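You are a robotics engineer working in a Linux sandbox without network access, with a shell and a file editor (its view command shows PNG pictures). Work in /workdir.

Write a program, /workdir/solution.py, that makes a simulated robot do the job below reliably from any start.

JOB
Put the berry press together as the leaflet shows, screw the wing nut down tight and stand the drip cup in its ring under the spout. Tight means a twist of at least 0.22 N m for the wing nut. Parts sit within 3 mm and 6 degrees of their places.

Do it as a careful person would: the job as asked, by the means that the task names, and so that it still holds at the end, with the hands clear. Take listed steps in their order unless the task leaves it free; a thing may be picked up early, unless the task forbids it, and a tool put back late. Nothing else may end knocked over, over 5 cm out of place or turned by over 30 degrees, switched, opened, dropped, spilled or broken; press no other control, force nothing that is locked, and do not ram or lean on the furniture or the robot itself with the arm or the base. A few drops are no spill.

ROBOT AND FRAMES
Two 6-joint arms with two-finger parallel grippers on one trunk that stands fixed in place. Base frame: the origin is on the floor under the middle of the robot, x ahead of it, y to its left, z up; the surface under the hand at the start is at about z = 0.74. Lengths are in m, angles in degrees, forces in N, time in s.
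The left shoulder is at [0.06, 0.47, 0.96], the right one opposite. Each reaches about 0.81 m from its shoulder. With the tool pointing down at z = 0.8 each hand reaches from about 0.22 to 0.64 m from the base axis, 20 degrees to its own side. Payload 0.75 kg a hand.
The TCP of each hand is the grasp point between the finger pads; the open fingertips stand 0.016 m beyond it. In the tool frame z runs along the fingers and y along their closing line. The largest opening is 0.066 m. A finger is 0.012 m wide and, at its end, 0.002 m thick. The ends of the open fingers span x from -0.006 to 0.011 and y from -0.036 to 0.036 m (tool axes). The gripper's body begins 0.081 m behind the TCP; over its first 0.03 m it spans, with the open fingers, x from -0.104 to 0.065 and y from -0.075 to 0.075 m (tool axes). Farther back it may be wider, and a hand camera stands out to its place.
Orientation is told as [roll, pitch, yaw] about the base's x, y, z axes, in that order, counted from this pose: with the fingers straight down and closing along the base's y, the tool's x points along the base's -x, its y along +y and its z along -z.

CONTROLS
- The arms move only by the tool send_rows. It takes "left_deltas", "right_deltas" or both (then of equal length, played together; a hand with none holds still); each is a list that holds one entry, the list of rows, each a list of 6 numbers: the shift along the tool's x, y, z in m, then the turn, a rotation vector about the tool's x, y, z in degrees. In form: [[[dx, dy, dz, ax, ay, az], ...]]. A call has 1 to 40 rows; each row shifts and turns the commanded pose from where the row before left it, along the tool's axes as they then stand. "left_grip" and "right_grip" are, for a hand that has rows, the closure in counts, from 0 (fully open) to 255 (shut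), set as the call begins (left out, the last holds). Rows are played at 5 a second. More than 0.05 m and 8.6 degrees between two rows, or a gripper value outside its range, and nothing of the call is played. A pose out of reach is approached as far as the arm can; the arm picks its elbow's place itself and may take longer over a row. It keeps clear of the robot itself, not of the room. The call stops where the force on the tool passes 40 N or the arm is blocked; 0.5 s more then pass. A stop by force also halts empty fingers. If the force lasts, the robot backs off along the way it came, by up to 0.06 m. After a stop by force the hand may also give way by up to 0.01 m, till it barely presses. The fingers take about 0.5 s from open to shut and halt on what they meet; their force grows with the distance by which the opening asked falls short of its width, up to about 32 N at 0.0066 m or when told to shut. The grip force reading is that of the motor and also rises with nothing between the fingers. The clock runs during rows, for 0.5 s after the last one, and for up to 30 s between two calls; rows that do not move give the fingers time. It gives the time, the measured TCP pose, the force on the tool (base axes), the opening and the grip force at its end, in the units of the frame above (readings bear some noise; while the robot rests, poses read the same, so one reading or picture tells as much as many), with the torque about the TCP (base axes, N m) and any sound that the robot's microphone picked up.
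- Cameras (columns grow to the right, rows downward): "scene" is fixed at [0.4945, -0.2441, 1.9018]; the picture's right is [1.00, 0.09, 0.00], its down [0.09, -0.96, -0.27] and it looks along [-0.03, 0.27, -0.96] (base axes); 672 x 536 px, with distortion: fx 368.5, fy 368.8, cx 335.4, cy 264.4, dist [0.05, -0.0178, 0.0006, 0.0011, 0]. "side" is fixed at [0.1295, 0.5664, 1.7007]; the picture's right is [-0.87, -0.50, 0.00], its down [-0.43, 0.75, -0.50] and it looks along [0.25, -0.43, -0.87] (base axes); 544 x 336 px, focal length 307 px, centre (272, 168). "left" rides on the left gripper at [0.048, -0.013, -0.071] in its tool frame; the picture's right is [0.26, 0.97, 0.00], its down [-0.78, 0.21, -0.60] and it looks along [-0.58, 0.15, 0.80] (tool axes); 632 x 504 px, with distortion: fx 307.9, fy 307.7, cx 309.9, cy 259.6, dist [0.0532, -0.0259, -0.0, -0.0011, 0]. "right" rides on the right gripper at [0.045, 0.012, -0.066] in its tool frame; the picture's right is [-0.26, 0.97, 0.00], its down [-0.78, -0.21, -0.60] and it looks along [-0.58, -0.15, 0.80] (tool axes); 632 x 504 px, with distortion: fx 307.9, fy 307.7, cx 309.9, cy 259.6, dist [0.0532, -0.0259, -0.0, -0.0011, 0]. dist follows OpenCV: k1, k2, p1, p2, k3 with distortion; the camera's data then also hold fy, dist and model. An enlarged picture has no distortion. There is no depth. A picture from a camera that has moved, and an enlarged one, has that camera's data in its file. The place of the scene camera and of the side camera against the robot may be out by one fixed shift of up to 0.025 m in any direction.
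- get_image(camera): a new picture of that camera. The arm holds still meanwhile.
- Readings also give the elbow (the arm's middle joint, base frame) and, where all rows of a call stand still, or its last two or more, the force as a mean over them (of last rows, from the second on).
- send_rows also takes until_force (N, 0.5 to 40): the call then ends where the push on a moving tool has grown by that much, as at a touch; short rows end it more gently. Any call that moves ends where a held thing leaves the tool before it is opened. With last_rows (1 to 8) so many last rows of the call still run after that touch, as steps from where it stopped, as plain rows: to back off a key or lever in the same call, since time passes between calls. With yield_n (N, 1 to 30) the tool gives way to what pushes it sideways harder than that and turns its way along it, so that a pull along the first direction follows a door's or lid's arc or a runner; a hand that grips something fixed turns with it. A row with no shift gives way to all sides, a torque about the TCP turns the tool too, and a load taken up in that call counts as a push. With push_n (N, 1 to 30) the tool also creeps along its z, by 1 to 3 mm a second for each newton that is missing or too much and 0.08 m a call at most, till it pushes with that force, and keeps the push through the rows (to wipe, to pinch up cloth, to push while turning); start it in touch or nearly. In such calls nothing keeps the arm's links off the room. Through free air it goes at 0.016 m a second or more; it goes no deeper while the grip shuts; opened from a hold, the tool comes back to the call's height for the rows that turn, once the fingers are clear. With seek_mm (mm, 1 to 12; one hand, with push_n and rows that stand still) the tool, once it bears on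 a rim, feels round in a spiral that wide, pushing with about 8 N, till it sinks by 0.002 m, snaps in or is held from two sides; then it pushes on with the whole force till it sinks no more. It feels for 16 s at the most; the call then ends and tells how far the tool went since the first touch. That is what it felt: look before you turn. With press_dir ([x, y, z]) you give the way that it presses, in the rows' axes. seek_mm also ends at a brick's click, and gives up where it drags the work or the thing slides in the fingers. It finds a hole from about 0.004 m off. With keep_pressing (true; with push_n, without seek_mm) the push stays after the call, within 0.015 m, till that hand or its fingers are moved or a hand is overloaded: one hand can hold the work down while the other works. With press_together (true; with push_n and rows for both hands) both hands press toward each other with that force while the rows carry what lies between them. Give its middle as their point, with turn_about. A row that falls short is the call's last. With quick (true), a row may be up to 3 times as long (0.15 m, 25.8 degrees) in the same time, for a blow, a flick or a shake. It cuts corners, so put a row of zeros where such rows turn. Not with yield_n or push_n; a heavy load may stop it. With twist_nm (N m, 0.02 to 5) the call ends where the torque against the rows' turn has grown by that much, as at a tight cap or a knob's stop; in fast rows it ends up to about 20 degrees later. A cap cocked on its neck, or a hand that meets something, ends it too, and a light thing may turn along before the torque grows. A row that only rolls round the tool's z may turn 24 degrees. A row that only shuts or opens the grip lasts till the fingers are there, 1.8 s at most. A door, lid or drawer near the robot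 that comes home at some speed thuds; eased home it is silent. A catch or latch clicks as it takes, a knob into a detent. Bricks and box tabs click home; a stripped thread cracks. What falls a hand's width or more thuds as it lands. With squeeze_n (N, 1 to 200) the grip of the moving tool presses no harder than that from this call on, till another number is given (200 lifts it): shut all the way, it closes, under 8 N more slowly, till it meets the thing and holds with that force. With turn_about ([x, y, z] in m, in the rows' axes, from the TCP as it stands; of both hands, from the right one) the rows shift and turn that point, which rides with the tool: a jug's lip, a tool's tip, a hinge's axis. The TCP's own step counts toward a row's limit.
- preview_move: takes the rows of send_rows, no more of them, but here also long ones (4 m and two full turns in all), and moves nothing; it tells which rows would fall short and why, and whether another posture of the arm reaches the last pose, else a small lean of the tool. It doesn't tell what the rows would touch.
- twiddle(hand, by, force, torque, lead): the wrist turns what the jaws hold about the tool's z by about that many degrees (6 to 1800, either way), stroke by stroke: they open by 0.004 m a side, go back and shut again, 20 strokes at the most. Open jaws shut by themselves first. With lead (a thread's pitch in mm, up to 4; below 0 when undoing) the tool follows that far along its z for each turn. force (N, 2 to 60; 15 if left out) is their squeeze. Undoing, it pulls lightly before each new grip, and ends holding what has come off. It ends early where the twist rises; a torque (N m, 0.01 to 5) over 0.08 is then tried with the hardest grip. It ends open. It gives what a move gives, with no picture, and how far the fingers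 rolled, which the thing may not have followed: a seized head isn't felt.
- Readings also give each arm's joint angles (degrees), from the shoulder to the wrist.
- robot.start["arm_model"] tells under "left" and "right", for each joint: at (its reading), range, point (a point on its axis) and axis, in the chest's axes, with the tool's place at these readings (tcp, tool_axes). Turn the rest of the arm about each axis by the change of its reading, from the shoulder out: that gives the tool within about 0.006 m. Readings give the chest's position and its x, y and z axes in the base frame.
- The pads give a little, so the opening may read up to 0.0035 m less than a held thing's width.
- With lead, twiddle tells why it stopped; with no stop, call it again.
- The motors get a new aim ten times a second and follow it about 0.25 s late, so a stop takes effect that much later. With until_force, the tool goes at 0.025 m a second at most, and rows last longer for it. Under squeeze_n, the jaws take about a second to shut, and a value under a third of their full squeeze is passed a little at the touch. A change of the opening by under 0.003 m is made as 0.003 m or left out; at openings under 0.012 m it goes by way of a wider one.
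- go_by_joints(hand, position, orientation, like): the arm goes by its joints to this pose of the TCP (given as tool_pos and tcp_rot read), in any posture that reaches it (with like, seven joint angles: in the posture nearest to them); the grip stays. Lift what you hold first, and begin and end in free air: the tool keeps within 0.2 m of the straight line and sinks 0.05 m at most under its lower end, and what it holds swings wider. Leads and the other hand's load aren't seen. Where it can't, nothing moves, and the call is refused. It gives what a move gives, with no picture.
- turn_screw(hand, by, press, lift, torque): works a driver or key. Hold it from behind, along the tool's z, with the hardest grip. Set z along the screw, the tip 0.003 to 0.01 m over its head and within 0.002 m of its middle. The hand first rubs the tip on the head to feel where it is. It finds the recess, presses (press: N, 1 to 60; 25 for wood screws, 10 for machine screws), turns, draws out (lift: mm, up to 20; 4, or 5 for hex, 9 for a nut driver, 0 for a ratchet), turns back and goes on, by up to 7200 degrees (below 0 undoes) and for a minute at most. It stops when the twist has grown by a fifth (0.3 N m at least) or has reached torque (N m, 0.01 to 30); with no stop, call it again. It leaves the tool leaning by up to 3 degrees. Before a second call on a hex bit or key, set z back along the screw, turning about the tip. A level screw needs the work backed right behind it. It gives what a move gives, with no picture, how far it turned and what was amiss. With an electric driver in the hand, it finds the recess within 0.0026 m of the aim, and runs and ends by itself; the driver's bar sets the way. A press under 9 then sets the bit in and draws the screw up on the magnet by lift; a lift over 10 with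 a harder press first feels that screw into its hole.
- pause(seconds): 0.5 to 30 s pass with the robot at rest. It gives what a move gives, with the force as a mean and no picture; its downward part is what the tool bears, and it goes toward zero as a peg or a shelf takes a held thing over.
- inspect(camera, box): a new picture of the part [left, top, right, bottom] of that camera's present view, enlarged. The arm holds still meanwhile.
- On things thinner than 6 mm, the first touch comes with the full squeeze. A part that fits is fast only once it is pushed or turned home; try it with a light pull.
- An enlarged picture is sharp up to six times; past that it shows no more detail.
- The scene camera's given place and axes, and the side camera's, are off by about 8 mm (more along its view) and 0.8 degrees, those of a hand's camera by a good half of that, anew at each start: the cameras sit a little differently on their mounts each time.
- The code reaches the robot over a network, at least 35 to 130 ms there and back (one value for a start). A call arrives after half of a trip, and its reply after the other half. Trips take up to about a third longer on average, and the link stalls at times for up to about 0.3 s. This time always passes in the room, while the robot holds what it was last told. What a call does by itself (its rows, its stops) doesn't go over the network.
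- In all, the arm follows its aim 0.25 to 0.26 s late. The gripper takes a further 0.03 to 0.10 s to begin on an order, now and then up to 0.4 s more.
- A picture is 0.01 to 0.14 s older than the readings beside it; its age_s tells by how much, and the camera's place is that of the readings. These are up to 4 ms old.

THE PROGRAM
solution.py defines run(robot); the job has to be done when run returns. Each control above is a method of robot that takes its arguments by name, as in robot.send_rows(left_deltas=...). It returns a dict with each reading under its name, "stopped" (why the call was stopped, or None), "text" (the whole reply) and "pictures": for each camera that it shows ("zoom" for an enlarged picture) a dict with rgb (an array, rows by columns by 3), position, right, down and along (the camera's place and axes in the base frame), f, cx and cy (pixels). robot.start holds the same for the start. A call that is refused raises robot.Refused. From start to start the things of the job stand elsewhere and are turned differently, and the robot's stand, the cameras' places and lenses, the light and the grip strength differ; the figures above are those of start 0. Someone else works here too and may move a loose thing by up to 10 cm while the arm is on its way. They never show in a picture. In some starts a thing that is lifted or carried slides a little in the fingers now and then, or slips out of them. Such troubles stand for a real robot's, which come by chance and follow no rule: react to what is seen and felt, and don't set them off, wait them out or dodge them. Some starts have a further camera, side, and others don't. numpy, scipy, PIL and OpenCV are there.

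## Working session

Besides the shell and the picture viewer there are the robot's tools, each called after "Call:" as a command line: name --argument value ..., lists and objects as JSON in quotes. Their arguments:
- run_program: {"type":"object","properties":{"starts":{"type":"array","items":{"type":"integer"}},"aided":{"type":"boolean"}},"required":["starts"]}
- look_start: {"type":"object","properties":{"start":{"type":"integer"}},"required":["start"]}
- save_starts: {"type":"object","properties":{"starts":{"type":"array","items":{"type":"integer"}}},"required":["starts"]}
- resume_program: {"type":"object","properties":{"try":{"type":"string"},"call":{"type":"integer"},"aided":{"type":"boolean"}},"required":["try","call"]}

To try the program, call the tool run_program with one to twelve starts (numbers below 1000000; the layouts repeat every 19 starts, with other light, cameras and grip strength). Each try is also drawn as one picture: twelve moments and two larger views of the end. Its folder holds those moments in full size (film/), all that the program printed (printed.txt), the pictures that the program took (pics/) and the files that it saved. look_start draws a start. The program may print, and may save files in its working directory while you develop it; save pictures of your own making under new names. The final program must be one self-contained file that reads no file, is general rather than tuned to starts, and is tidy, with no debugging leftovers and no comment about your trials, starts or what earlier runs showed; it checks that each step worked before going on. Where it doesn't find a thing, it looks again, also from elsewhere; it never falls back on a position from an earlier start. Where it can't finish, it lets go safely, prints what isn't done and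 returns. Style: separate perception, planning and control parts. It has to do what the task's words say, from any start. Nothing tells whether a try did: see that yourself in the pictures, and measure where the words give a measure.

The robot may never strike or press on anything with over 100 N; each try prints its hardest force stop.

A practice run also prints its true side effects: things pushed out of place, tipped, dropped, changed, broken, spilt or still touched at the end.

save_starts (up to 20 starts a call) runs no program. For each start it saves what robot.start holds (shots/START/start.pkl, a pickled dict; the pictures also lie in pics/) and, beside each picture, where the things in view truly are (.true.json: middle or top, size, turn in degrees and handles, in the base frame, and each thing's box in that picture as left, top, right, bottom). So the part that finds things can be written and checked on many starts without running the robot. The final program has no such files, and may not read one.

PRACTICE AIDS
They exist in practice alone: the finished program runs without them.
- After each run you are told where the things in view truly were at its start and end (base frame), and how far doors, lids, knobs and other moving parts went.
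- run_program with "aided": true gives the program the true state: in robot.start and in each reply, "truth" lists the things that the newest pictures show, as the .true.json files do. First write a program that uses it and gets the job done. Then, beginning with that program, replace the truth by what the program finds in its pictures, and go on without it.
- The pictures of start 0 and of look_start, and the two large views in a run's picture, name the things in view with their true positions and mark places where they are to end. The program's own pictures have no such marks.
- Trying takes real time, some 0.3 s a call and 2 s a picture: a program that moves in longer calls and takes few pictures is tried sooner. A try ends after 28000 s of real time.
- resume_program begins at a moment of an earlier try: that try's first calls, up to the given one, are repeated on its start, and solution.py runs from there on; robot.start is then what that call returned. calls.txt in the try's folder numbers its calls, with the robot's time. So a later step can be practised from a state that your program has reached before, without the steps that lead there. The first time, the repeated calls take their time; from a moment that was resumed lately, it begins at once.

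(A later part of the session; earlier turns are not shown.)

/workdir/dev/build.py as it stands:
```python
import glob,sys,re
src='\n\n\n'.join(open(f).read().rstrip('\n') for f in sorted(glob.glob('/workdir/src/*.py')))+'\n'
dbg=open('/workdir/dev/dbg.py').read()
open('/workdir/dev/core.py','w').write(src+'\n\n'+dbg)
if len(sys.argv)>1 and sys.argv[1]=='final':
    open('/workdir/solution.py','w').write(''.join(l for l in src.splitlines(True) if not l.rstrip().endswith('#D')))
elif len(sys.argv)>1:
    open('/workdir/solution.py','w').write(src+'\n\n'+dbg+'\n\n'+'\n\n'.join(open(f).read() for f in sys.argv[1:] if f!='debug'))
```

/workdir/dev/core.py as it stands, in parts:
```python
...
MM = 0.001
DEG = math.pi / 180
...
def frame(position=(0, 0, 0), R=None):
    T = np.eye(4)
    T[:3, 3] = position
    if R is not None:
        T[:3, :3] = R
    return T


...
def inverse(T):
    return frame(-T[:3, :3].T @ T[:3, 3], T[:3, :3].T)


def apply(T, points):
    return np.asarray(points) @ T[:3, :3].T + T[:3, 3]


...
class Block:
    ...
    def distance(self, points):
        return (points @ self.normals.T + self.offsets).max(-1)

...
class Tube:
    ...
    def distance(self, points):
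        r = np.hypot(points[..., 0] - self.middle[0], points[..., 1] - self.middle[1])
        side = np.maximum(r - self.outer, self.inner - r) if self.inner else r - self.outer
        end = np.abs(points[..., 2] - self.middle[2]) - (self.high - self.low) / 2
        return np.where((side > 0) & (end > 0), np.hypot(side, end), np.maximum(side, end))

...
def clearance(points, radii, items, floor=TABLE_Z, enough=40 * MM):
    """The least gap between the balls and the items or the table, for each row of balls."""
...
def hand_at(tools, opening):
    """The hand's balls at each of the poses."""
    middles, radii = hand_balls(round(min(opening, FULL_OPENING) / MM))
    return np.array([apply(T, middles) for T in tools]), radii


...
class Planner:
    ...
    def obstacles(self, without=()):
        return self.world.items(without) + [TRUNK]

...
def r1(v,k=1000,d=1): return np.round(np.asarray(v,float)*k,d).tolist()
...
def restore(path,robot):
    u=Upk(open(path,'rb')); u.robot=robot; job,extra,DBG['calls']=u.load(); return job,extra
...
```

Call:
run_program --starts '[1,5,9,0]' --aided true

```text
start 1: the program crashed; ended at 859 s after 485 calls; force stops 0; side effects: none; picture: runs/021_start1/film.png
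truly, at the start (base frame, m): sieve disc middle [0.343, -0.251, 0.759], turned -104.0 degrees; basket stave middle [0.32, 0.48, 0.779], turned 42.0 degrees; basket stave middle [0.291, 0.097, 0.779], turned 89.0 degrees; basket stave middle [0.467, 0.532, 0.779], turned -52.0 degrees; basket stave middle [0.391, 0.504, 0.779], turned -2.0 degrees; basket stave middle [0.307, 0.316, 0.787], turned 68.0 degrees; basket stave middle [0.611, 0.075, 0.779], turned 47.0 degrees; basket stave middle [0.28, 0.055, 0.779], turned 136.0 degrees; basket stave middle [0.588, 0.141, 0.779], turned -142.0 degrees; steel hoop middle [0.58, 0.3, 0.762], turned -119.0 degrees; press plate middle [0.424, -0.549, 0.77], turned -166.0 degrees; spacer block middle [0.482, -0.209, 0.753], turned -72.0 degrees; spacer block middle [0.726, -0.386, 0.745], turned -131.0 degrees; thrust washer middle [0.458, -0.4, 0.76], turned -94.0 degrees; drip cup middle [0.497, -0.306, 0.765], turned 27.0 degrees; wing nut middle [0.672, -0.198, 0.752], turned -135.0 degrees
truly, at the end (base frame, m): sieve disc middle [0.438, 0.02, 0.825], turned 61.0 degrees; basket stave middle [0.438, 0.075, 0.853], turned -90.0 degrees; basket stave middle [0.477, 0.059, 0.853], turned -135.0 degrees; basket stave middle [0.493, 0.02, 0.853], turned 0.0 degrees; basket stave middle [0.438, -0.035, 0.853], turned 90.0 degrees; basket stave middle [0.399, 0.059, 0.853], turned 135.0 degrees; basket stave middle [0.399, -0.019, 0.853], turned 45.0 degrees; basket stave middle [0.477, -0.019, 0.853], turned 135.0 degrees; basket stave middle [0.383, 0.02, 0.853], turned 180.0 degrees; steel hoop middle [0.58, 0.3, 0.762], turned -119.0 degrees; press plate middle [0.424, -0.549, 0.77], turned -166.0 degrees;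 spacer block middle [0.482, -0.209, 0.753], turned -72.0 degrees; spacer block middle [0.726, -0.386, 0.745], turned -131.0 degrees; thrust washer middle [0.458, -0.4, 0.76], turned -94.0 degrees; drip cup middle [0.497, -0.306, 0.765], turned 27.0 degrees; wing nut middle [0.672, -0.198, 0.752], turned -135.0 degrees
hoop: the left arm cannot reach
hoop: the left arm cannot reach
hoop: the left arm cannot reach
hoop: the left arm cannot reach
hoop: the left arm cannot reach
hoop: the left arm cannot reach
hoop: the left arm cannot reach
hoop: the left arm cannot reach
Traceback (most recent call last):
  File "solution.py", line 2099, in run
    Job(Spy(robot)).assemble()
    ~~~~~~~~~~~~~~~~~~~~~~~~^^
  File "solution.py", line 2024, in assemble
    self.fulfil(goal)
    ~~~~~~~~~~~^^^^^^
  File "solution.py", line 2005, in fulfil
    raise Trouble(f"{goal.name} is not in its place")
<run_path>.Trouble: hoop is not in its place

start 5: the program crashed; ended at 308 s after 176 calls; force stops 0; side effects: none; picture: runs/021_start5/film.png
truly, at the start (base frame, m): sieve disc middle [0.557, -0.23, 0.759], turned 24.0 degrees; basket stave middle [0.502, 0.358, 0.779], turned 1.0 degrees; basket stave middle [0.447, 0.409, 0.787], turned -161.0 degrees; basket stave middle [0.445, 0.458, 0.787], turned 160.0 degrees; basket stave middle [0.353, 0.563, 0.787], turned -172.0 degrees; basket stave middle [0.327, 0.687, 0.747], turned -92.0 degrees; basket stave middle [0.624, 0.312, 0.779], turned -115.0 degrees; basket stave middle [0.603, 0.271, 0.779], turned -107.0 degrees; basket stave middle [0.403, 0.363, 0.779], turned 178.0 degrees; steel hoop middle [0.542, 0.591, 0.761], turned -146.0 degrees; press plate middle [0.331, -0.104, 0.778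], turned -91.0 degrees; spacer block middle [0.643, -0.109, 0.745], turned 70.0 degrees; spacer block middle [0.436, -0.095, 0.753], turned 115.0 degrees; thrust washer middle [0.458, -0.21, 0.76], turned -90.0 degrees; drip cup middle [0.627, 0.071, 0.757], turned 112.0 degrees; wing nut middle [0.361, -0.335, 0.752], turned -91.0 degrees
truly, at the end (base frame, m): sieve disc middle [0.557, -0.23, 0.759], turned 24.0 degrees; basket stave middle [0.502, 0.358, 0.779], turned 1.0 degrees; basket stave middle [0.447, 0.409, 0.787], turned -161.0 degrees; basket stave middle [0.445, 0.458, 0.787], turned 160.0 degrees; basket stave middle [0.353, 0.563, 0.787], turned -172.0 degrees; basket stave middle [0.327, 0.687, 0.747], turned -92.0 degrees; basket stave middle [0.624, 0.312, 0.779], turned -115.0 degrees; basket stave middle [0.603, 0.271, 0.779], turned -107.0 degrees; basket stave middle [0.403, 0.363, 0.779], turned 178.0 degrees; steel hoop middle [0.542, 0.591, 0.761], turned -146.0 degrees; press plate middle [0.331, -0.104, 0.778], turned -91.0 degrees; spacer block middle [0.643, -0.109, 0.745], turned 70.0 degrees; spacer block middle [0.436, -0.095, 0.753], turned 115.0 degrees; thrust washer middle [0.458, -0.21, 0.76], turned -90.0 degrees; drip cup middle [0.627, 0.071, 0.757], turned 112.0 degrees; wing nut middle [0.361, -0.335, 0.752], turned -91.0 degrees
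sieve disc: the sieve disc cannot be taken
sieve disc: no sieve disc can be brought to its place
sieve disc: no sieve disc can be brought to its place
sieve disc: no sieve disc can be brought to its place
sieve disc: no sieve disc can be brought to its place
sieve disc: no sieve disc can be brought to its place
sieve disc: no sieve disc can be brought to its place
sieve disc: no sieve disc can be brought to its place
Traceback (most recent call last):
  File "solution.py", line 2099, in run
    Job(Spy(robot)).assemble()
    ~~~~~~~~~~~~~~~~~~~~~~~~^^
  File "solution.py", line 2024, in assemble
    self.fulfil(goal)
    ~~~~~~~~~~~^^^^^^
  File "solution.py", line 2005, in fulfil
    raise Trouble(f"{goal.name} is not in its place")
<run_path>.Trouble: sieve disc is not in its place

start 9: the program crashed; ended at 1161 s after 567 calls; force stops 1, the hardest at 40 N; side effects: bp base is still touched; bp cup is still touched; bp stave2 is still touched; picture: runs/021_start9/film.png
truly, at the start (base frame, m): sieve disc middle [0.38, -0.346, 0.759], turned 119.0 degrees; basket stave middle [0.283, -0.006, 0.779], turned -168.0 degrees; basket stave middle [0.292, 0.201, 0.787], turned 88.0 degrees; basket stave middle [0.512, 0.31, 0.787], turned 101.0 degrees; basket stave middle [0.292, 0.109, 0.787], turned 102.0 degrees; basket stave middle [0.352, 0.163, 0.787], turned -90.0 degrees; basket stave middle [0.45, 0.273, 0.787], turned -149.0 degrees; basket stave middle [0.389, 0.379, 0.779], turned 169.0 degrees; basket stave middle [0.317, 0.405, 0.779], turned -3.0 degrees; steel hoop middle [0.521, 0.142, 0.761], turned 175.0 degrees; press plate middle [0.501, -0.607, 0.77], turned -13.0 degrees; spacer block middle [0.622, -0.216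, 0.745], turned 62.0 degrees; spacer block middle [0.592, -0.36, 0.753], turned 96.0 degrees; thrust washer middle [0.458, -0.51, 0.76], turned -90.0 degrees; drip cup middle [0.305, -0.611, 0.757], turned 165.0 degrees; wing nut middle [0.497, -0.319, 0.76], turned 92.0 degrees
truly, at the end (base frame, m): sieve disc middle [0.438, -0.08, 0.825], turned -32.0 degrees; basket stave middle [0.438, -0.025, 0.853], turned 90.0 degrees; basket stave middle [0.478, -0.117, 0.854], turned 135.0 degrees; basket stave middle [0.399, -0.042, 0.853], turned -45.0 degrees; basket stave middle [0.493, -0.08, 0.853], turned 180.0 degrees; basket stave middle [0.477, -0.041, 0.853], turned 45.0 degrees; basket stave middle [0.383, -0.08, 0.853], turned 0.0 degrees; basket stave middle [0.438, -0.135, 0.853], turned 90.0 degrees; basket stave middle [0.399, -0.119, 0.853], turned -135.0 degrees; steel hoop middle [0.439, -0.081, 0.881], turned 91.0 degrees; press plate middle [0.439, -0.08, 0.866], turned -87.0 degrees; spacer block middle [0.438, -0.081, 0.912], turned 107.0 degrees; spacer block middle [0.439, -0.08, 0.901], turned 156.0 degrees; thrust washer middle [0.438, -0.08, 0.922], turned -45.0 degrees; drip cup middle [0.44, -0.21, 0.789], turned 154.0 degrees; wing nut middle [0.497, -0.319, 0.76], turned 92.0 degrees
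stave 4: the right arm did not get there
drip cup: the right arm stopped: stopped in row 3 (right hand): the force on the tool passed its limit at 40 N (the readings are from after the stop); the commanded pose is now the measured one
Traceback (most recent call last):
  File "solution.py", line 1998, in fulfil
    self.put(self.pick(move, goal))
    ~~~~~~~~^^^^^^^^^^^^^^^^^^^^^^^
  File "solution.py", line 1967, in put
    seat = self.feel_in(arm, move, seat)
  File "solution.py", line 1951, in feel_in
    if arm.lower(spot, max(entry - 11 * MM, -3 * MM)) < max(entry - 6 * MM, 1.5 * MM):
       ~~~~~~~~~^^^^^^^^^^^^^^^^^^^^^^^^^^^^^^^^^^^^^
  File "solution.py", line 1800, in lower
    self.through([self.holding_at(seat, height)], stride / 2, free=False)
    ~~~~~~~~~~~~^^^^^^^^^^^^^^^^^^^^^^^^^^^^^^^^^^^^^^^^^^^^^^^^^^^^^^^^^
  File "solution.py", line 1772, in through
    self.follow(path[1:], stride, free, rest)
    ~~~~~~~~~~~^^^^^^^^^^^^^^^^^^^^^^^^^^^^^^
  File "solution.py", line 1730, in follow
    self._send(self._within_limits(commands), rest)
    ~~~~~~~~~~^^^^^^^^^^^^^^^^^^^^^^^^^^^^^^^^^^^^^
  File "solution.py", line 1709, in _send
    raise Trouble(f"the {self.name} arm stopped: {reply['stopped']}")
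<run_path>.Trouble: the right arm stopped: stopped in row 3 (right hand): the force on the tool passed its limit at 40 N (the readings are from after the stop); the commanded pose is now the measured one

During handling of the above exception, another exception occurred:

Traceback (most recent call last):
  File "solution.py", line 2099, in run
    Job(Spy(robot)).assemble()
    ~~~~~~~~~~~~~~~~~~~~~~~~^^
  File "solution.py", line 2024, in assemble
    self.fulfil(goal)
    ~~~~~~~~~~~^^^^^^
  File "solution.py", line 2004, in fulfil
    self.recover()
    ~~~~~~~~~~~~^^
  File "solution.py", line 2012, in recover
    raise RuntimeError("holding")
RuntimeError: holding

start 0: the program crashed; ended at 1439 s after 630 calls; force stops 1, the hardest at 47 N; side effects: bp base is still touched; bp cup is still touched; bp stave5 is still touched; picture: runs/021_start0/film.png
truly, at the start (base frame, m): sieve disc middle [0.364, -0.259, 0.759], turned -87.0 degrees; basket stave middle [0.495, 0.483, 0.779], turned 95.0 degrees; basket stave middle [0.304, 0.435, 0.787], turned 130.0 degrees; basket stave middle [0.443, 0.488, 0.779], turned -163.0 degrees; basket stave middle [0.264, 0.124, 0.747], turned -60.0 degrees; basket stave middle [0.289, 0.254, 0.787], turned -168.0 degrees; basket stave middle [0.577, 0.146, 0.779], turned -1.0 degrees; basket stave middle [0.475, 0.157, 0.779], turned 58.0 degrees; basket stave middle [0.433, 0.202, 0.787], turned 66.0 degrees; steel hoop middle [0.481, 0.342, 0.761], turned -77.0 degrees; press plate middle [0.371, -0.382, 0.778], turned -87.0 degrees; spacer block middle [0.597, -0.09, 0.745], turned 79.0 degrees; spacer block middle [0.63, -0.207, 0.752], turned -165.0 degrees; thrust washer middle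 [0.482, -0.401, 0.76], turned -87.0 degrees; drip cup middle [0.392, -0.511, 0.757], turned -129.0 degrees; wing nut middle [0.521, -0.326, 0.76], turned -168.0 degrees
truly, at the end (base frame, m): sieve disc middle [0.438, 0.019, 0.825], turned 119.0 degrees; basket stave middle [0.399, 0.059, 0.853], turned 135.0 degrees; basket stave middle [0.493, 0.02, 0.853], turned 180.0 degrees; basket stave middle [0.438, 0.075, 0.853], turned -90.0 degrees; basket stave middle [0.4, -0.019, 0.853], turned 45.0 degrees; basket stave middle [0.477, -0.014, 0.855], turned -45.0 degrees; basket stave middle [0.438, -0.035, 0.853], turned 90.0 degrees; basket stave middle [0.477, 0.059, 0.853], turned 45.0 degrees; basket stave middle [0.383, 0.02, 0.853], turned 0.0 degrees; steel hoop middle [0.439, 0.02, 0.881], turned 90.0 degrees; press plate middle [0.438, 0.019, 0.866], turned 119.0 degrees; spacer block middle [0.439, 0.02, 0.901], turned 81.0 degrees; spacer block middle [0.438, 0.02, 0.912], turned -136.0 degrees; thrust washer middle [0.438, 0.02, 0.922], turned -179.0 degrees; drip cup middle [0.436, -0.116, 0.794], turned -142.0 degrees; wing nut middle [0.521, -0.326, 0.76], turned -168.0 degrees
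stave 8: the stave cannot be taken
stave 8: the stave cannot be taken
stave 8: the stave cannot be taken
stave 8: the stave cannot be taken
drip cup: the right arm stopped: stopped in row 3 (right hand): the force on the tool passed its limit at 47 N (the readings are from after the stop); the commanded pose is now the measured one
Traceback (most recent call last):
  File "solution.py", line 1998, in fulfil
    self.put(self.pick(move, goal))
    ~~~~~~~~^^^^^^^^^^^^^^^^^^^^^^^
  File "solution.py", line 1967, in put
    seat = self.feel_in(arm, move, seat)
  File "solution.py", line 1949, in feel_in
    arm.through([arm.holding_at(spot, entry + height * MM)])
    ~~~~~~~~~~~^^^^^^^^^^^^^^^^^^^^^^^^^^^^^^^^^^^^^^^^^^^^^
  File "solution.py", line 1772, in through
    self.follow(path[1:], stride, free, rest)
    ~~~~~~~~~~~^^^^^^^^^^^^^^^^^^^^^^^^^^^^^^
  File "solution.py", line 1730, in follow
    self._send(self._within_limits(commands), rest)
    ~~~~~~~~~~^^^^^^^^^^^^^^^^^^^^^^^^^^^^^^^^^^^^^
  File "solution.py", line 1709, in _send
    raise Trouble(f"the {self.name} arm stopped: {reply['stopped']}")
<run_path>.Trouble: the right arm stopped: stopped in row 3 (right hand): the force on the tool passed its limit at 47 N (the readings are from after the stop); the commanded pose is now the measured one

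During handling of the above exception, another exception occurred:

Traceback (most recent call last):
  File "solution.py", line 2099, in run
    Job(Spy(robot)).assemble()
    ~~~~~~~~~~~~~~~~~~~~~~~~^^
  File "solution.py", line 2024, in assemble
    self.fulfil(goal)
    ~~~~~~~~~~~^^^^^^
  File "solution.py", line 2004, in fulfil
    self.recover()
    ~~~~~~~~~~~~^^
  File "solution.py", line 2012, in recover
    raise RuntimeError("holding")
RuntimeError: holding
```

View /workdir/runs/021_start9/film.png

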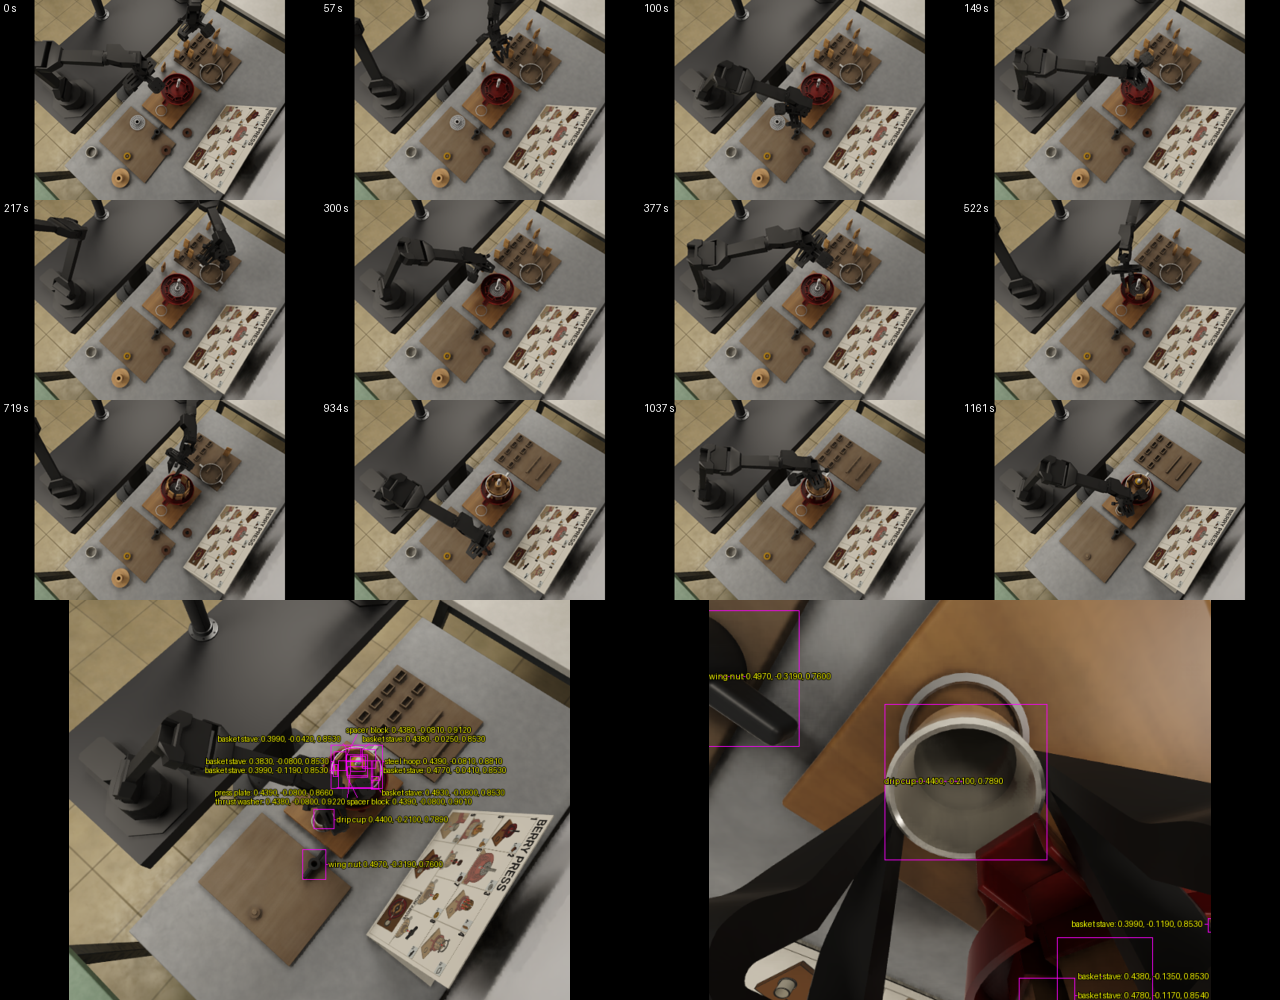

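```bash
cd /workdir/runs; grep -E "=====|try| in |down|\] seated|TROUBLE" 021_start9/log.txt | cut -c1-120 ; tail -32 021_start9/log.txt | cut -c1-140
```

```text
[102 c32] ===== sieve disc sieve:r 0.9 w26z15 t-30/-30 o48/41
[137 c53] try 0 [0.2, -1.3, 133.0]mm [-0.2, -0.2, -0.2]deg
[144 c59] try 1 [-1.3, -1.3, 138.0]mm [-0.2, 0.4, 0.3]deg
[149 c63] in 1 [-0.7, -0.4, 119.3]mm [0.2, 0.2, 0.1]deg
[165 c75] down [-0.3, -1.0, 0.3]mm [0.1, -0.1, -0.1]deg
[169 c79] seated 0.9 0.44 [0.4, 0.2, 1.2]mm [0.5, -0.3, 0.0]deg
[169 c79] ===== stave 4 S4:l 1.0 w14z52 t40/40 o36/29
[172 c80] TROUBLE the right arm did not get there
[200 c97] ===== stave 4 S4:l 1.0 w14z52 t40/40 o36/29
[235 c118] try 0 [0.1, -0.3, 15.9]mm [0.1, -0.0, -0.0]deg
[240 c122] in 0 [1.0, -0.2, 1.6]mm [0.0, 0.0, -0.1]deg
[243 c124] down [1.1, 0.9, 0.5]mm [0.4, -0.0, -0.1]deg
[246 c128] seated 0.89 0.76 [-0.2, 0.4, 1.1]mm [-0.1, -0.1, -0.0]deg
[247 c128] ===== stave 5 S5:r 0.4 w14z52 t20/20 o36/29
[282 c151] try 0 [-0.6, -1.2, 14.7]mm [-0.1, 0.1, 0.3]deg
[288 c155] in 0 [-0.1, -0.5, 2.0]mm [0.0, -0.0, -0.2]deg
[291 c157] down [-0.8, 0.3, 1.1]mm [0.3, -0.0, -0.0]deg
[294 c161] seated 0.56 0.92 [0.2, -4.3, 1.9]mm [-4.2, -0.2, -0.6]deg
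[294 c161] ===== stave 3 S3:r 1.3 w14z52 t20/20 o36/29
[323 c182] try 0 [-0.3, 0.5, 13.5]mm [0.1, 0.2, 0.2]deg
[328 c185] in 0 [-0.0, 0.2, 5.3]mm [0.1, 0.4, 0.2]deg
[330 c187] down [-0.2, 0.1, 0.5]mm [0.0, 0.5, 0.1]deg
[334 c191] seated 0.92 0.74 [0.6, -0.4, 1.9]mm [-0.3, -0.1, 0.1]deg
[334 c191] ===== stave 2 S2:r 4.1 w32z50 t40/40 o54/41
[358 c211] try 0 [-0.9, 0.8, 16.6]mm [-0.1, 0.1, 0.1]deg
[362 c214] in 0 [-0.6, -0.1, 4.8]mm [-0.1, 0.1, -0.1]deg
[364 c216] down [-0.4, 0.2, 1.0]mm [-0.2, -0.2, -0.4]deg
[368 c220] seated 0.84 0.69 [0.6, 0.1, 1.0]mm [0.2, -0.1, 0.4]deg
[368 c220] ===== stave 8 S8:l 1.0 w14z52 t40/40 o36/29
[394 c241] try 0 [-0.8, 0.0, 15.9]mm [-0.1, 0.0, -0.1]deg
[400 c246] try 1 [1.3, 2.1, 20.9]mm [0.4, -0.1, 0.1]deg
[405 c249] in 1 [0.7, -1.1, 4.5]mm [0.2, 0.3, 0.0]deg
[408 c251] down [0.7, -0.4, 1.0]mm [0.4, 0.2, -0.1]deg
[412 c255] seated 0.84 0.76 [0.3, 0.2, 0.9]mm [-0.3, -0.4, 0.2]deg
[416 c255] ===== stave 1 RELAY:l 1.9 w14z52 t0/-0 o36/29
[449 c278] down [-1.1, 1.2, -2.9]mm [0.2, 0.2, 0.4]deg
[452 c281] ===== stave 1 S1:r 0.4 w14z52 t-20/-20 o36/29
[479 c302] try 0 [0.7, 0.7, 14.4]mm [0.1, -0.1, -0.0]deg
[485 c306] in 0 [0.4, 0.3, 2.7]mm [-0.1, 0.3, 0.2]deg
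[489 c308] down [0.7, 0.1, 0.4]mm [-0.4, 0.2, 0.3]deg
[493 c312] seated 0.85 0.71 [0.3, 0.1, 0.5]mm [-0.0, -0.0, 0.8]deg
[493 c312] ===== stave 7 S7:l 0.6 w14z52 t30/30 o36/29
[522 c334] try 0 [-1.9, 2.2, 18.4]mm [0.4, 0.4, 0.1]deg
[528 c338] in 0 [1.4, -0.2, 5.2]mm [0.0, -0.0, -0.2]deg
[531 c340] down [1.3, 0.2, 0.9]mm [0.2, -0.0, -0.2]deg
[535 c344] seated 0.83 0.71 [0.2, -0.1, 1.1]mm [-0.1, -0.3, 0.4]deg
[535 c344] ===== stave 6 S6:l 2.7 w32z50 t30/30 o54/41
[561 c365] try 0 [-0.1, -0.0, 14.9]mm [0.0, -0.0, 0.0]deg
[566 c369] in 0 [0.2, -1.0, 1.7]mm [-0.1, 0.2, -0.1]deg
[568 c371] down [2.1, -0.9, 0.3]mm [0.0, -0.3, -0.1]deg
[572 c375] seated 0.99 0.7 [-0.2, -0.1, 0.9]mm [-0.1, -0.2, -0.1]deg
[572 c375] ===== hoop hoop:l 0.8 w12z10 t31/30 o34/27
[600 c396] try 0 [0.9, -0.3, 17.6]mm [0.2, 0.1, -0.2]deg
[603 c400] in 0 [1.0, -1.2, 8.6]mm [0.1, -0.3, 0.0]deg
[606 c403] down [0.8, -1.7, 0.8]mm [-0.0, -0.5, 0.0]deg
[609 c407] seated 0.58 0.36 [1.3, -1.3, 0.7]mm [-2.2, 0.2, 0.3]deg
[610 c407] ===== press plate press:r 0.2 w34z50 t20/20 o56/49
[630 c428] try 0 [-0.5, -1.0, 111.5]mm [-0.3, 0.1, 0.1]deg
[634 c432] in 0 [0.1, 0.4, 100.8]mm [-0.2, 0.0, 0.1]deg
[650 c442] down [0.3, -0.1, 0.3]mm [-0.1, -0.0, -0.2]deg
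[653 c446] seated 0.99 0.85 [0.9, -0.3, 0.6]mm [0.0, 0.2, 0.0]deg
[653 c446] ===== lower spacer block lower:r 0.1 w50z9 t9/10 o66/65
[676 c468] try 0 [-0.0, -0.0, 51.7]mm [0.2, -0.1, -0.2]deg
[680 c471] in 0 [0.5, 0.1, 39.0]mm [0.3, -0.2, -0.5]deg
[688 c476] down [1.2, 0.2, -0.6]mm [-0.2, -0.2, 0.0]deg
[692 c480] seated 0.75 0.78 [0.8, 0.8, 0.9]mm [2.4, 0.1, 0.0]deg
[692 c480] ===== upper spacer block upper:r 0.2 w50z10 t20/20 o66/65
[716 c502] try 0 [-0.6, -0.4, 39.2]mm [0.1, 0.1, -0.2]deg
[722 c506] in 0 [-0.4, -0.4, 29.2]mm [0.0, -0.2, 0.2]deg
[731 c511] down [0.1, -0.6, 0.3]mm [-0.0, -0.5, 0.1]deg
[735 c515] seated 0.8 0.74 [-0.5, -0.7, 0.9]mm [-0.6, 0.5, -0.0]deg
[735 c515] ===== thrust washer thrus:r 0.0 w36z9 t5/10 o58/51
[753 c535] try 0 [-0.0, 0.6, 30.4]mm [0.1, -0.1, 0.1]deg
[757 c538] in 0 [-1.0, 0.5, 22.3]mm [0.2, -0.2, 0.1]deg
[764 c542] down [-0.5, -0.1, 1.5]mm [0.1, -0.3, -0.1]deg
[768 c546] seated 0.88 0.75 [-0.2, -0.1, 0.8]mm [-0.3, 0.2, -0.0]deg
[768 c546] ===== drip cup drip :r 0.1 w54z24 t-9/-10 o66/66
[797 c566] try 0 [1.1, 3.8, 15.1]mm [0.9, -0.4, 2.0]deg
[799 c567] TROUBLE the right arm stopped: stopped in row 3 (right hand): the force on the tool passed its limit at 40 N 
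[748 c529] held 0 0.61 0.68 [-0.5, 0.1, -0.1]mm [-1.3, -0.4, -0.2]deg [0.12, 0.1, 0.26]
[748 c529] press 0.74 0.28 [0.2, 0.9, -1.0]mm [0.3, -0.1, 0.0]deg [0.17, 0.15, 0.26]
[750 c532]   creep [0.2, -0.4, -0.3]mm [0.1, -0.2, 0.0]deg
[751 c532] held 0 0.73 0.72 [0.6, 0.2, -1.1]mm [-0.4, 0.8, -0.1]deg [0.11, 0.09, 0.26]
[751 c532] press 0.71 0.28 [0.3, 1.0, -1.3]mm [0.3, -0.0, 0.0]deg [0.18, 0.16, 0.28]
[753 c535] try 0 [-0.0, 0.6, 30.4]mm [0.1, -0.1, 0.1]deg
[754 c536]    lower [25.4, 1.5] 1.1
[755 c537]    lower [21.4, 2.9] 1.8
[757 c538]    lower [17.4, 4.9] 0.5
[757 c538] in 0 [-1.0, 0.5, 22.3]mm [0.2, -0.2, 0.1]deg
[758 c539]    lower [10.7, 2.9] 3.0
[759 c540]    lower [4.0, 3.4] 3.1
[761 c541]    lower [0.5, 3.3] -0.8
[764 c542]    lower [-3.0, 4.5] 3.6
[764 c542] down [-0.5, -0.1, 1.5]mm [0.1, -0.3, -0.1]deg
[767 c546]   creep [0.4, -0.3, 0.4]mm [0.1, -0.3, -0.1]deg
[767 c546] press 0.68 0.28 [0.7, 1.0, -0.7]mm [0.4, -0.2, -0.1]deg [0.16, 0.15, 0.23]
[768 c546] seated 0.88 0.75 [-0.2, -0.1, 0.8]mm [-0.3, 0.2, -0.0]deg
[768 c546]   TRUE seated est-true [6.1, 0.0, -1.3] tilt 0.0 0 dyaw 
[768 c546] ===== drip cup drip :r 0.1 w54z24 t-9/-10 o66/66
[771 c548] see drip cup 0.99 0.87 [-0.4, -0.2, -0.1]mm [2.4, -2.2, -0.3]deg
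[771 c548] move drip :r 0.2 w54z24 t-12/-10 o66/66
[773 c551] see drip cup 0.97 0.86 [-0.2, -0.2, 0.1]mm [-0.7, -0.2, -0.1]deg
[773 c551]   TRUE near est-true [2.4, -1.2, -1.4] tilt 1.2 0 dyaw 
[774 c554] at part [0.1, -0.6, -0.2]
[781 c560] held 0 0.75 0.76 [-0.4, 0.1, -0.4]mm [0.0, 0.4, -0.0]deg [0.12, 0.1, 0.09]
[781 c560] press 0.51 0.22 [-0.1, 0.8, -2.4]mm [-0.3, 0.1, -0.0]deg [0.3, 0.1, 0.3]
[786 c563]   creep [0.3, -0.0, 0.3]mm [-0.1, -0.0, 0.0]deg
[787 c563] held 1 0.75 0.71 [-5.6, 0.0, -0.5]mm [-0.2, -15.4, -0.0]deg [0.16, 0.17, 0.08]
[787 c563] press 0.64 0.21 [-1.0, -1.4, -1.5]mm [-0.2, 0.1, -0.0]deg [0.21, 0.07, 0.18]
[797 c566] try 0 [1.1, 3.8, 15.1]mm [0.9, -0.4, 2.0]deg
[799 c567] TROUBLE the right arm stopped: stopped in row 3 (right hand): the force on the tool passed its limit at 40 N (the readings are fr
```

```bash
cd /workdir; tail -5 runs/021_start9/calls.txt | cut -c1-600; ls runs/021_start9/ | grep ck; ls runs/021_start9/film; cat dev/hv.py | head -40; cat > /tmp/a.py <<'E'
import sys; sys.path.insert(0,'/workdir/dev')
from core import *
import glob
for run in ('021_start9','021_start0'):
    job,ex=restore(glob.glob(f'/workdir/runs/{run}/ck*drip*')[0],None)
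    arm=job.arms[ex['move'].hand]; seat=ex['seat']; mv=ex['move']
    for h in (16,8,0):
        T=seat@frame([0,0,h*MM])@mv.hold
        pts,r=hand_at([T],mv.width)
        print(run,h,'clear',r1(clearance(pts,r,job.planner.obstacles([mv.part]))))
        for it in job.world.parts:
            if it.placed:
                p=apply(inverse(T)@it.T,it.kind.points); 
                d=it.distance(pts[0])-r
                if d.min()<0.025: print('  ',it.kind.name,r1(d.min()),'ball',r1(apply(inverse(T),pts[0][d.argmin()])),r1(r[d.argmin()]), 'at',r1(it.middle))
    print(np.round(inverse(job.world.press)@T,3))
E
python3 /tmp/a.py
```

```text
563 1153.4 s get_image
564 1157.1 s send_rows
565 1158.5 s send_rows
566 1160.0 s send_rows
567 1161.1 s send_rows
ck0032_ready.pkl
ck0050_sieve_disc.pkl
ck0115_stave_4.pkl
ck0148_stave_5.pkl
ck0179_stave_3.pkl
ck0208_stave_2.pkl
ck0238_stave_8.pkl
ck0273_None.pkl
ck0299_stave_1.pkl
ck0331_stave_7.pkl
ck0362_stave_6.pkl
ck0393_hoop.pkl
ck0425_press_plate.pkl
ck0465_lower_spacer_block.pkl
ck0499_upper_spacer_block.pkl
ck0532_thrust_washer.pkl
ck0546_before_nut.pkl
ck0563_drip_cup.pkl
00_0s.png
01_57s.png
02_100s.png
03_149s.png
04_217s.png
05_300s.png
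06_377s.png
07_522s.png
08_719s.png
09_934s.png
10_1037s.png
11_1161s.png
import sys,glob; sys.path.insert(0,'dev')
from core import *; from viz import *
def load(f):
    k=pickle.load(open(f,'rb')); p=dict(k['pic'],rgb=k['raw']); k['view']=View(p,exposed_white(k['raw'],k['tint']),k['T']); return k
def crop(v,items,others,pt,half=(100,130),k=3,gamma=.7):
    im=cv2.resize(np.uint8(255*(v.raw[:,:,::-1]/255)**gamma),None,fx=k,fy=k,interpolation=cv2.INTER_CUBIC); im=draw(v,items,others,k=k,im=im)
    x,y=np.clip(v.project(pt),half,np.array([v.width,v.height])-half).astype(int); return im[(y-half[1])*k:(y+half[1])*k,(x-half[0])*k:(x+half[0])*k]
def found_img(v,shape,T,oth,pt,half=(70,130),k=4,gamma=.7):
    im=cv2.resize(np.uint8(255*(v.raw[:,:,::-1]/255)**gamma),None,fx=k,fy=k,interpolation=cv2.INTER_CUBIC)
    c=Contour(v,shape,T,oth); off,w=c.candidates(v,4); f=np.minimum((w*(abs(off)<1.2)).max(1)/.4,1)
    for p,x in zip(c.pixels,f): q=(p+.5)*k-.5; cv2.circle(im,(int(q[0]*8),int(q[1]*8)),20,(0,int(255*x),int(255*(1-x))),-1,cv2.LINE_AA,3)
    x,y=np.clip(v.project(pt),half,np.array([v.width,v.height])-half).astype(int); return label(im[(y-half[1])*k:(y+half[1])*k,(x-half[0])*k:(x+half[0])*k],f'{f.mean():.2f}')
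021_start9 16 clear [6.5]
   spacer block 22.6 ball [-98.0, 12.0, -122.0] 26.0 at [444.1, -80.0, 911.2]
   hoop 11.7 ball [-11.0, 36.7, -88.0] 18.0 at [444.1, -80.0, 879.5]
   stave 24.2 ball [-78.0, 12.0, -122.0] 26.0 at [482.9, -118.9, 851.7]
   stave 22.0 ball [-78.0, 12.0, -122.0] 26.0 at [444.0, -134.9, 851.7]
021_start9 8 clear [6.3]
   spacer block 19.0 ball [-98.0, 12.0, -122.0] 26.0 at [444.1, -80.0, 911.2]
   spacer block 24.3 ball [-98.0, 12.0, -122.0] 26.0 at [444.1, -80.0, 900.2]
   thrust washer 23.4 ball [-98.0, 12.0, -122.0] 26.0 at [444.1, -80.0, 920.7]
   hoop 11.8 ball [-11.0, 36.7, -88.0] 18.0 at [444.1, -80.0, 879.5]
   stave 17.4 ball [-98.0, 12.0, -122.0] 26.0 at [482.9, -118.9, 851.7]
   stave 14.1 ball [-78.0, 12.0, -122.0] 26.0 at [444.0, -134.9, 851.7]
021_start9 0 clear [6.3]
   spacer block 16.6 ball [-98.0, 12.0, -122.0] 26.0 at [444.1, -80.0, 911.2]
   spacer block 20.2 ball [-98.0, 12.0, -122.0] 26.0 at [444.1, -80.0, 900.2]
   thrust washer 22.5 ball [-98.0, 12.0, -122.0] 26.0 at [444.1, -80.0, 920.7]
   hoop 7.8 ball [-58.0, 12.0, -122.0] 26.0 at [444.1, -80.0, 879.5]
   stave 9.4 ball [-98.0, 12.0, -122.0] 26.0 at [482.9, -118.9, 851.7]
   stave 9.4 ball [-98.0, 12.0, -122.0] 26.0 at [444.0, -134.9, 851.7]
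[[ 0.853 -0.5   -0.146  0.132]
 [-0.493 -0.866  0.085 -0.   ]
 [-0.169 -0.    -0.986  0.051]
 [ 0.     0.     0.     1.   ]]
021_start0 16 clear [6.7]
   stave 24.4 ball [-78.0, 12.0, -122.0] 26.0 at [481.5, -17.9, 853.1]
   stave 21.8 ball [-78.0, 12.0, -122.0] 26.0 at [442.7, -34.1, 853.1]
   spacer block 22.7 ball [-98.0, 12.0, -122.0] 26.0 at [442.5, 20.9, 912.6]
   hoop 12.0 ball [-11.0, 36.7, -88.0] 18.0 at [442.5, 20.9, 880.9]
021_start0 8 clear [6.5]
   stave 17.2 ball [-98.0, 12.0, -122.0] 26.0 at [481.5, -17.9, 853.1]
   stave 14.3 ball [-78.0, 12.0, -122.0] 26.0 at [442.7, -34.1, 853.1]
   spacer block 19.1 ball [-98.0, 12.0, -122.0] 26.0 at [442.5, 20.9, 912.6]
   spacer block 24.4 ball [-98.0, 12.0, -122.0] 26.0 at [442.5, 20.9, 901.6]
   thrust washer 23.6 ball [-98.0, 12.0, -122.0] 26.0 at [442.5, 20.9, 922.1]
   hoop 12.0 ball [-11.0, 36.7, -88.0] 18.0 at [442.5, 20.9, 880.9]
021_start0 0 clear [6.5]
   stave 9.2 ball [-98.0, 12.0, -122.0] 26.0 at [481.5, -17.9, 853.1]
   stave 9.2 ball [-98.0, 12.0, -122.0] 26.0 at [442.7, -34.1, 853.1]
   spacer block 16.8 ball [-98.0, 12.0, -122.0] 26.0 at [442.5, 20.9, 912.6]
   spacer block 20.4 ball [-98.0, 12.0, -122.0] 26.0 at [442.5, 20.9, 901.6]
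   thrust washer 22.8 ball [-98.0, 12.0, -122.0] 26.0 at [442.5, 20.9, 922.1]
   hoop 7.7 ball [-58.0, 12.0, -122.0] 26.0 at [442.5, 20.9, 880.9]
[[ 0.852 -0.503 -0.144  0.133]
 [-0.496 -0.864  0.087 -0.   ]
 [-0.168 -0.003 -0.986  0.051]
 [ 0.     0.     0.     1.   ]]
```

```bash
cd /workdir/runs; grep -A8 "===== hoop" 021_start1/log.txt | head -14| cut -c1-140; echo; grep -A5 "===== sieve" 021_start5/log.txt | cut -c1-140; echo;  grep -E "=====|TROUBLE|move|see stave" 021_start0/log.txt | grep -A22 "stave 8" | cut -c1-140 | head -34; cat > /tmp/a.py <<'E'
import sys; sys.path.insert(0,'/workdir/dev')
from core import *
import glob
job,ex=restore('/workdir/runs/021_start9/ck0050_sieve_disc.pkl',None)
a=job.arms['right']; k=a.kin
print(k.upper,k.lower,k.hand,k.bend/DEG,k.low/DEG,k.high/DEG,k.shoulder)
E
python3 /tmp/a.py; sed -n 78,83p 021_start9/calls.txt; cat ../dev/plan.py ../dev/worlds.py
```

```text
[500 c324] ===== hoop hoop:l 0.8 w12z9 t12/10 o34/27
[500 c324] TROUBLE the left arm cannot reach
[529 c345] ===== hoop hoop:l 0.9 w12z9 t12/10 o34/27
[529 c345] TROUBLE the left arm cannot reach
[560 c365] ===== hoop hoop:l 0.9 w12z9 t12/10 o34/27
[560 c365] TROUBLE the left arm cannot reach
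[589 c385] ===== hoop hoop:l 0.9 w12z9 t12/10 o34/27
[589 c385] TROUBLE the left arm cannot reach
[619 c405] ===== hoop hoop:l 0.9 w12z9 t12/10 o34/27
[619 c405] TROUBLE the left arm cannot reach
[646 c425] ===== hoop hoop:l 0.8 w12z9 t12/10 o34/27
[646 c425] TROUBLE the left arm cannot reach
[675 c445] ===== hoop hoop:l 0.8 w12z9 t12/10 o34/27
[675 c445] TROUBLE the left arm cannot reach

[114 c34] ===== sieve disc RELAY:r 3.4 w26z15 t20/20 o48/41
[121 c36]   creep [0.6, 0.6, 0.2]mm [-0.0, 0.0, -0.0]deg
[121 c36] see sieve disc 0.99 0.86 [-0.4, 1.8, 0.8]mm [0.1, 0.8, 0.1]deg
[123 c36] TROUBLE the sieve disc cannot be taken
[160 c57] TROUBLE no sieve disc can be brought to its place
[201 c74] TROUBLE no sieve disc can be brought to its place

[473 c306] ===== stave 8 RELAY:r 4.8 w32z50 t-31/60 o54/47
[481 c309] see stave 0.95 0.89 [0.5, -3.4, -0.9]mm [-1.7, -4.3, -0.7]deg
[490 c311] see stave 1.0 0.95 [0.9, 2.4, 0.3]mm [-0.6, -3.2, 0.4]deg
[493 c311] TROUBLE the stave cannot be taken
[520 c323] ===== stave 8 RELAY:r 5.1 w32z50 t-30/60 o54/47
[529 c325] see stave 0.87 0.9 [0.5, -3.2, -1.6]mm [-1.5, -3.5, -0.8]deg
[539 c327] see stave 1.0 0.99 [0.9, 2.7, 0.2]mm [-0.6, -3.4, 0.4]deg
[542 c327] TROUBLE the stave cannot be taken
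[571 c339] ===== stave 8 RELAY:r 5.6 w32z50 t-30/60 o54/47
[581 c341] see stave 0.83 0.91 [0.2, -3.2, -1.2]mm [-1.3, -2.9, -0.8]deg
[591 c343] see stave 1.0 0.99 [0.8, 2.7, 0.2]mm [-0.4, -2.9, 0.4]deg
[594 c343] TROUBLE the stave cannot be taken
[626 c355] ===== stave 8 RELAY:r 6.2 w32z32 t20/-70 o54/47
[634 c357] see stave 1.0 0.99 [0.4, -0.2, -1.3]mm [-0.1, 3.5, -0.2]deg
[641 c359] see stave 0.99 0.89 [-0.4, -3.0, 0.0]mm [-1.0, -5.1, -0.4]deg
[649 c361] see stave 1.0 0.99 [0.6, 3.0, 0.1]mm [-0.3, -1.6, 0.3]deg
[652 c361] TROUBLE the stave cannot be taken
[682 c373] ===== stave 8 RELAY:r 6.3 w32z32 t20/-70 o54/47
[690 c375] see stave 1.0 0.99 [0.1, -0.2, -1.7]mm [0.1, 3.5, -0.1]deg
[698 c377] see stave 0.98 0.89 [-0.2, -2.9, 0.2]mm [-1.0, -4.4, -0.3]deg
[707 c379] see stave 0.99 0.99 [0.3, 2.9, -0.2]mm [0.0, -0.6, 0.4]deg
[711 c379] move RELAY:r 7.5 w32z32 t19/-70 o54/47
[714 c382] see stave 0.98 0.99 [0.2, -0.4, 0.0]mm [0.5, -0.8, -0.1]deg
[732 c402] ===== stave 8 S8:r 0.7 w14z52 t-20/-20 o36/29
[736 c405] see stave 0.73 0.99 [1.1, 0.3, 0.1]mm [1.1, -0.2, 0.0]deg
[736 c405] move S8:r 0.7 w14z52 t-20/-20 o36/29
[738 c408] see stave 0.84 0.99 [0.2, -0.3, 1.1]mm [-0.1, 0.1, -0.2]deg
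[760 c432] ===== hoop hoop:l 0.0 w12z9 t7/10 o34/27
[765 c435] move hoop:l 0.1 w12z9 t8/10 o34/27
[790 c464] ===== press plate press:r 0.6 w34z50 t30/30 o56/49
[794 c467] move press:r 0.6 w34z50 t30/30 o56/49
[841 c508] ===== lower spacer block lower:r 0.6 w50z10 t32/30 o66/65
[849 c512] move lower:r 0.7 w50z10 t33/30 o66/65
[888 c545] ===== upper spacer block upper:r 0.6 w50z10 t16/30 o66/65
0.3059024190816411 0.2999797493165164 0.19972648797793452 11.223689445766476 [-175.         -104.           19.22368945 -175.            8.
 -175.        ] [175.  70. 178. 175. 126. 175.] [ 0.06 -0.47  0.96]
78 183.9 s send_rows
79 184.1 s get_image
80 191.5 s send_rows
81 191.6 s get_image
82 191.8 s inspect
83 191.9 s inspect
import sys,time; sys.path.insert(0,'dev')
from det import *
st=pickle.load(open('shots/0/start.pkl','rb')); KIN={h:Kinematics(st['arm_model'][h],st['chest position']) for h in HANDS}
def load(s):
    d=pickle.load(open(f'dev/world{s}.pkl','rb')); w=World(Calibration(np.eye(4),d['press']))
    w.fixtures=[Item(sh,T) for sh,T in zip((RACK,TRAY,LEAFLET),d['fix'])]; w.parts=[Item(NAME[n].shape,T,NAME[n]) for n,T in d['parts']]
    return w
def desc(m):
    a=m.part.T@m.hold; b=m.seat@m.grasp; f=lambda T:f"{math.copysign(angle_between(T[:3,2],-Z),T[2,0])/DEG:.0f}"
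    return f"{m.goal.name.replace('stave ','S').replace('a free spot','RELAY')[:5]}:{m.hand[0]} {m.cost:.1f} w{m.width*1000:.0f}z{apply(m.grasp,PAD)[2]*1000:.0f} t{f(a)}/{f(b)}"
if __name__=='__main__':
  for s in eval(sys.argv[1]):
    w=load(s); P=Planner(w,KIN); out=[]; t=time.time()
    for step in leaflet_goals(w.press):
        for goal in P.hardest_first(step):
            for k in range(3):
                parts=[q for q in w.parts if q.kind is goal.kind and not q.placed]
                m=P.plan(parts,goal) if parts else None
                if m is None: out.append(f'**{goal.name} NONE {[np.round(q.middle,2).tolist() for q in parts]}'); break
                out.append(desc(m)); m.part.T=m.seat
                if m.goal is goal: m.part.placed=True; break
    print(s,f'{time.time()-t:.0f}s',' | '.join(out),flush=True)
import sys,time; sys.path.insert(0,'dev')
from det import *
for s in eval(sys.argv[1]):
    p,truth,wide=pickle.load(open(f'dev/mos{s}.pkl','rb')); v,w=survey(p)
    d=np.median([min((q.middle-t['centre'] for q in w.parts if q.kind is NAME[t['name']]),key=np.linalg.norm) for t in truth],0); d[2]=0
    pickle.dump(dict(press=shifted(w.press,-d),fix=[shifted(i.T,-d) for i in w.fixtures],parts=[(q.kind.name,shifted(q.T,-d)) for q in w.parts]),open(f'dev/world{s}.pkl','wb'))
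```

```bash
cd /workdir; export OMP_NUM_THREADS=1; python3 dev/build.py; sed -i 's/^def desc(m):/def desc_old(m):/; s/^if __name__/desc=lambda m:describe(m).rsplit(" ",1)[0]\nif __name__/' dev/plan.py; (python3 dev/worlds.py "range(0,10)" & python3 dev/worlds.py "range(10,19)"; wait); (python3 dev/plan.py "range(0,10)" > /tmp/p1 & python3 dev/plan.py "range(10,19)" > /tmp/p2; wait); cat /tmp/p1 /tmp/p2 | python3 -c "
import sys
for l in sys.stdin:
    h,t=l.split('s ',1); print(h, ' | '.join(x for x in t.strip().split(' | ') if 'NONE' in x or float(x.split(':')[1].split()[1])>2.4))"
```

```text
0 24 RELAY:l 2.5 w14z52 t31/30 | RELAY:r 6.7 w32z32 t20/-70
1 13 
2 23 **stave 1 NONE [[0.65, 0.04, 0.78], [0.39, 0.24, 0.77]] | **stave 4 NONE [[0.65, 0.04, 0.78], [0.39, 0.24, 0.77]] | **wing nut NONE [[0.6, -0.12, 0.76]]
3 14 **stave 8 NONE [[0.32, 0.16, 0.77]]
4 15 RELAY:l 3.2 w32z50 t20/20 | S4:l 3.5 w32z50 t-48/40 | press:r 2.8 w34z50 t-50/-50 | **upper spacer block NONE [[0.61, 0.03, 0.74]]
5 13 RELAY:r 3.4 w26z15 t20/20 | S8:l 3.3 w32z50 t-30/60 | RELAY:r 2.7 w50z10 t41/40
6 20 S2:r 3.0 w6z72 t50/50 | RELAY:l 3.3 w32z50 t-20/-20 | **stave 4 NONE [[0.65, 0.07, 0.78]] | press:r 2.8 w34z50 t-50/-50 | **wing nut NONE [[0.62, -0.09, 0.76]]
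7 38 S1:l 2.5 w14z52 t50/50 | **stave 8 NONE [[0.61, 0.14, 0.75], [0.52, 0.07, 0.75], [0.32, 0.1, 0.76]] | **stave 7 NONE [[0.61, 0.14, 0.75], [0.52, 0.07, 0.75], [0.32, 0.1, 0.76]] | **stave 6 NONE [[0.61, 0.14, 0.75], [0.52, 0.07, 0.75], [0.32, 0.1, 0.76]]
8 9 **stave 3 NONE [[0.51, 0.33, 0.79], [0.37, 0.02, 0.78], [0.43, 0.52, 0.78], [0.71, 0.12, 0.78], [0.47, 0.48, 0.78], [0.45, 0.3, 0.79], [0.53, 0.19, 0.79], [0.4, -0.05, 0.78]]
9 13 S2:r 3.5 w32z50 t40/40 | RELAY:l 4.6 w6z72 t50/50 | S6:l 2.7 w32z50 t30/30
10 41 RELAY:l 2.6 w14z52 t10/10 | RELAY:l 4.4 w32z50 t-40/50 | RELAY:l 5.3 w32z50 t-16/-60 | **stave 4 NONE [[0.5, 0.24, 0.76]] | press:r 2.8 w34z50 t-50/-50
11 29 S8:l 2.7 w6z72 t50/50 | S5:l 2.7 w32z50 t40/40 | **stave 7 NONE [[0.59, -0.07, 0.78], [0.65, 0.01, 0.78]] | **stave 2 NONE [[0.59, -0.07, 0.78], [0.65, 0.01, 0.78]] | **wing nut NONE [[0.72, -0.46, 0.75]]
12 26 RELAY:l 2.5 w14z52 t0/-0 | RELAY:l 3.3 w32z50 t-10/-10 | **stave 4 NONE [[0.57, 0.24, 0.75]] | **wing nut NONE [[0.65, -0.15, 0.75]]
13 12 S4:l 3.3 w32z32 t1/50 | press:r 2.8 w34z50 t-50/-50 | **wing nut NONE [[0.69, -0.19, 0.75]]
14 10 sieve:r 2.8 w26z15 t-50/-50 | press:r 2.8 w34z50 t-50/-50 | **upper spacer block NONE [[0.62, 0.01, 0.74]]
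15 13 S2:r 3.0 w6z72 t40/40 | S1:r 2.7 w32z50 t30/30 | **stave 6 NONE [[0.64, -0.06, 0.78]]
16 13 press:l 3.1 w34z50 t-50/-50 | **upper spacer block NONE [[0.64, 0.06, 0.74]]
17 15 S6:r 2.6 w14z52 t-41/-40 | RELAY:l 4.1 w14z52 t20/20 | S2:r 2.6 w14z52 t-40/-40 | RELAY:l 6.6 w32z50 t-40/50 | S1:r 2.7 w6z72 t-40/-40 | **stave 7 NONE [[0.63, 0.02, 0.78]]
18 10 **wing nut NONE [[0.76, -0.33, 0.75]]
```

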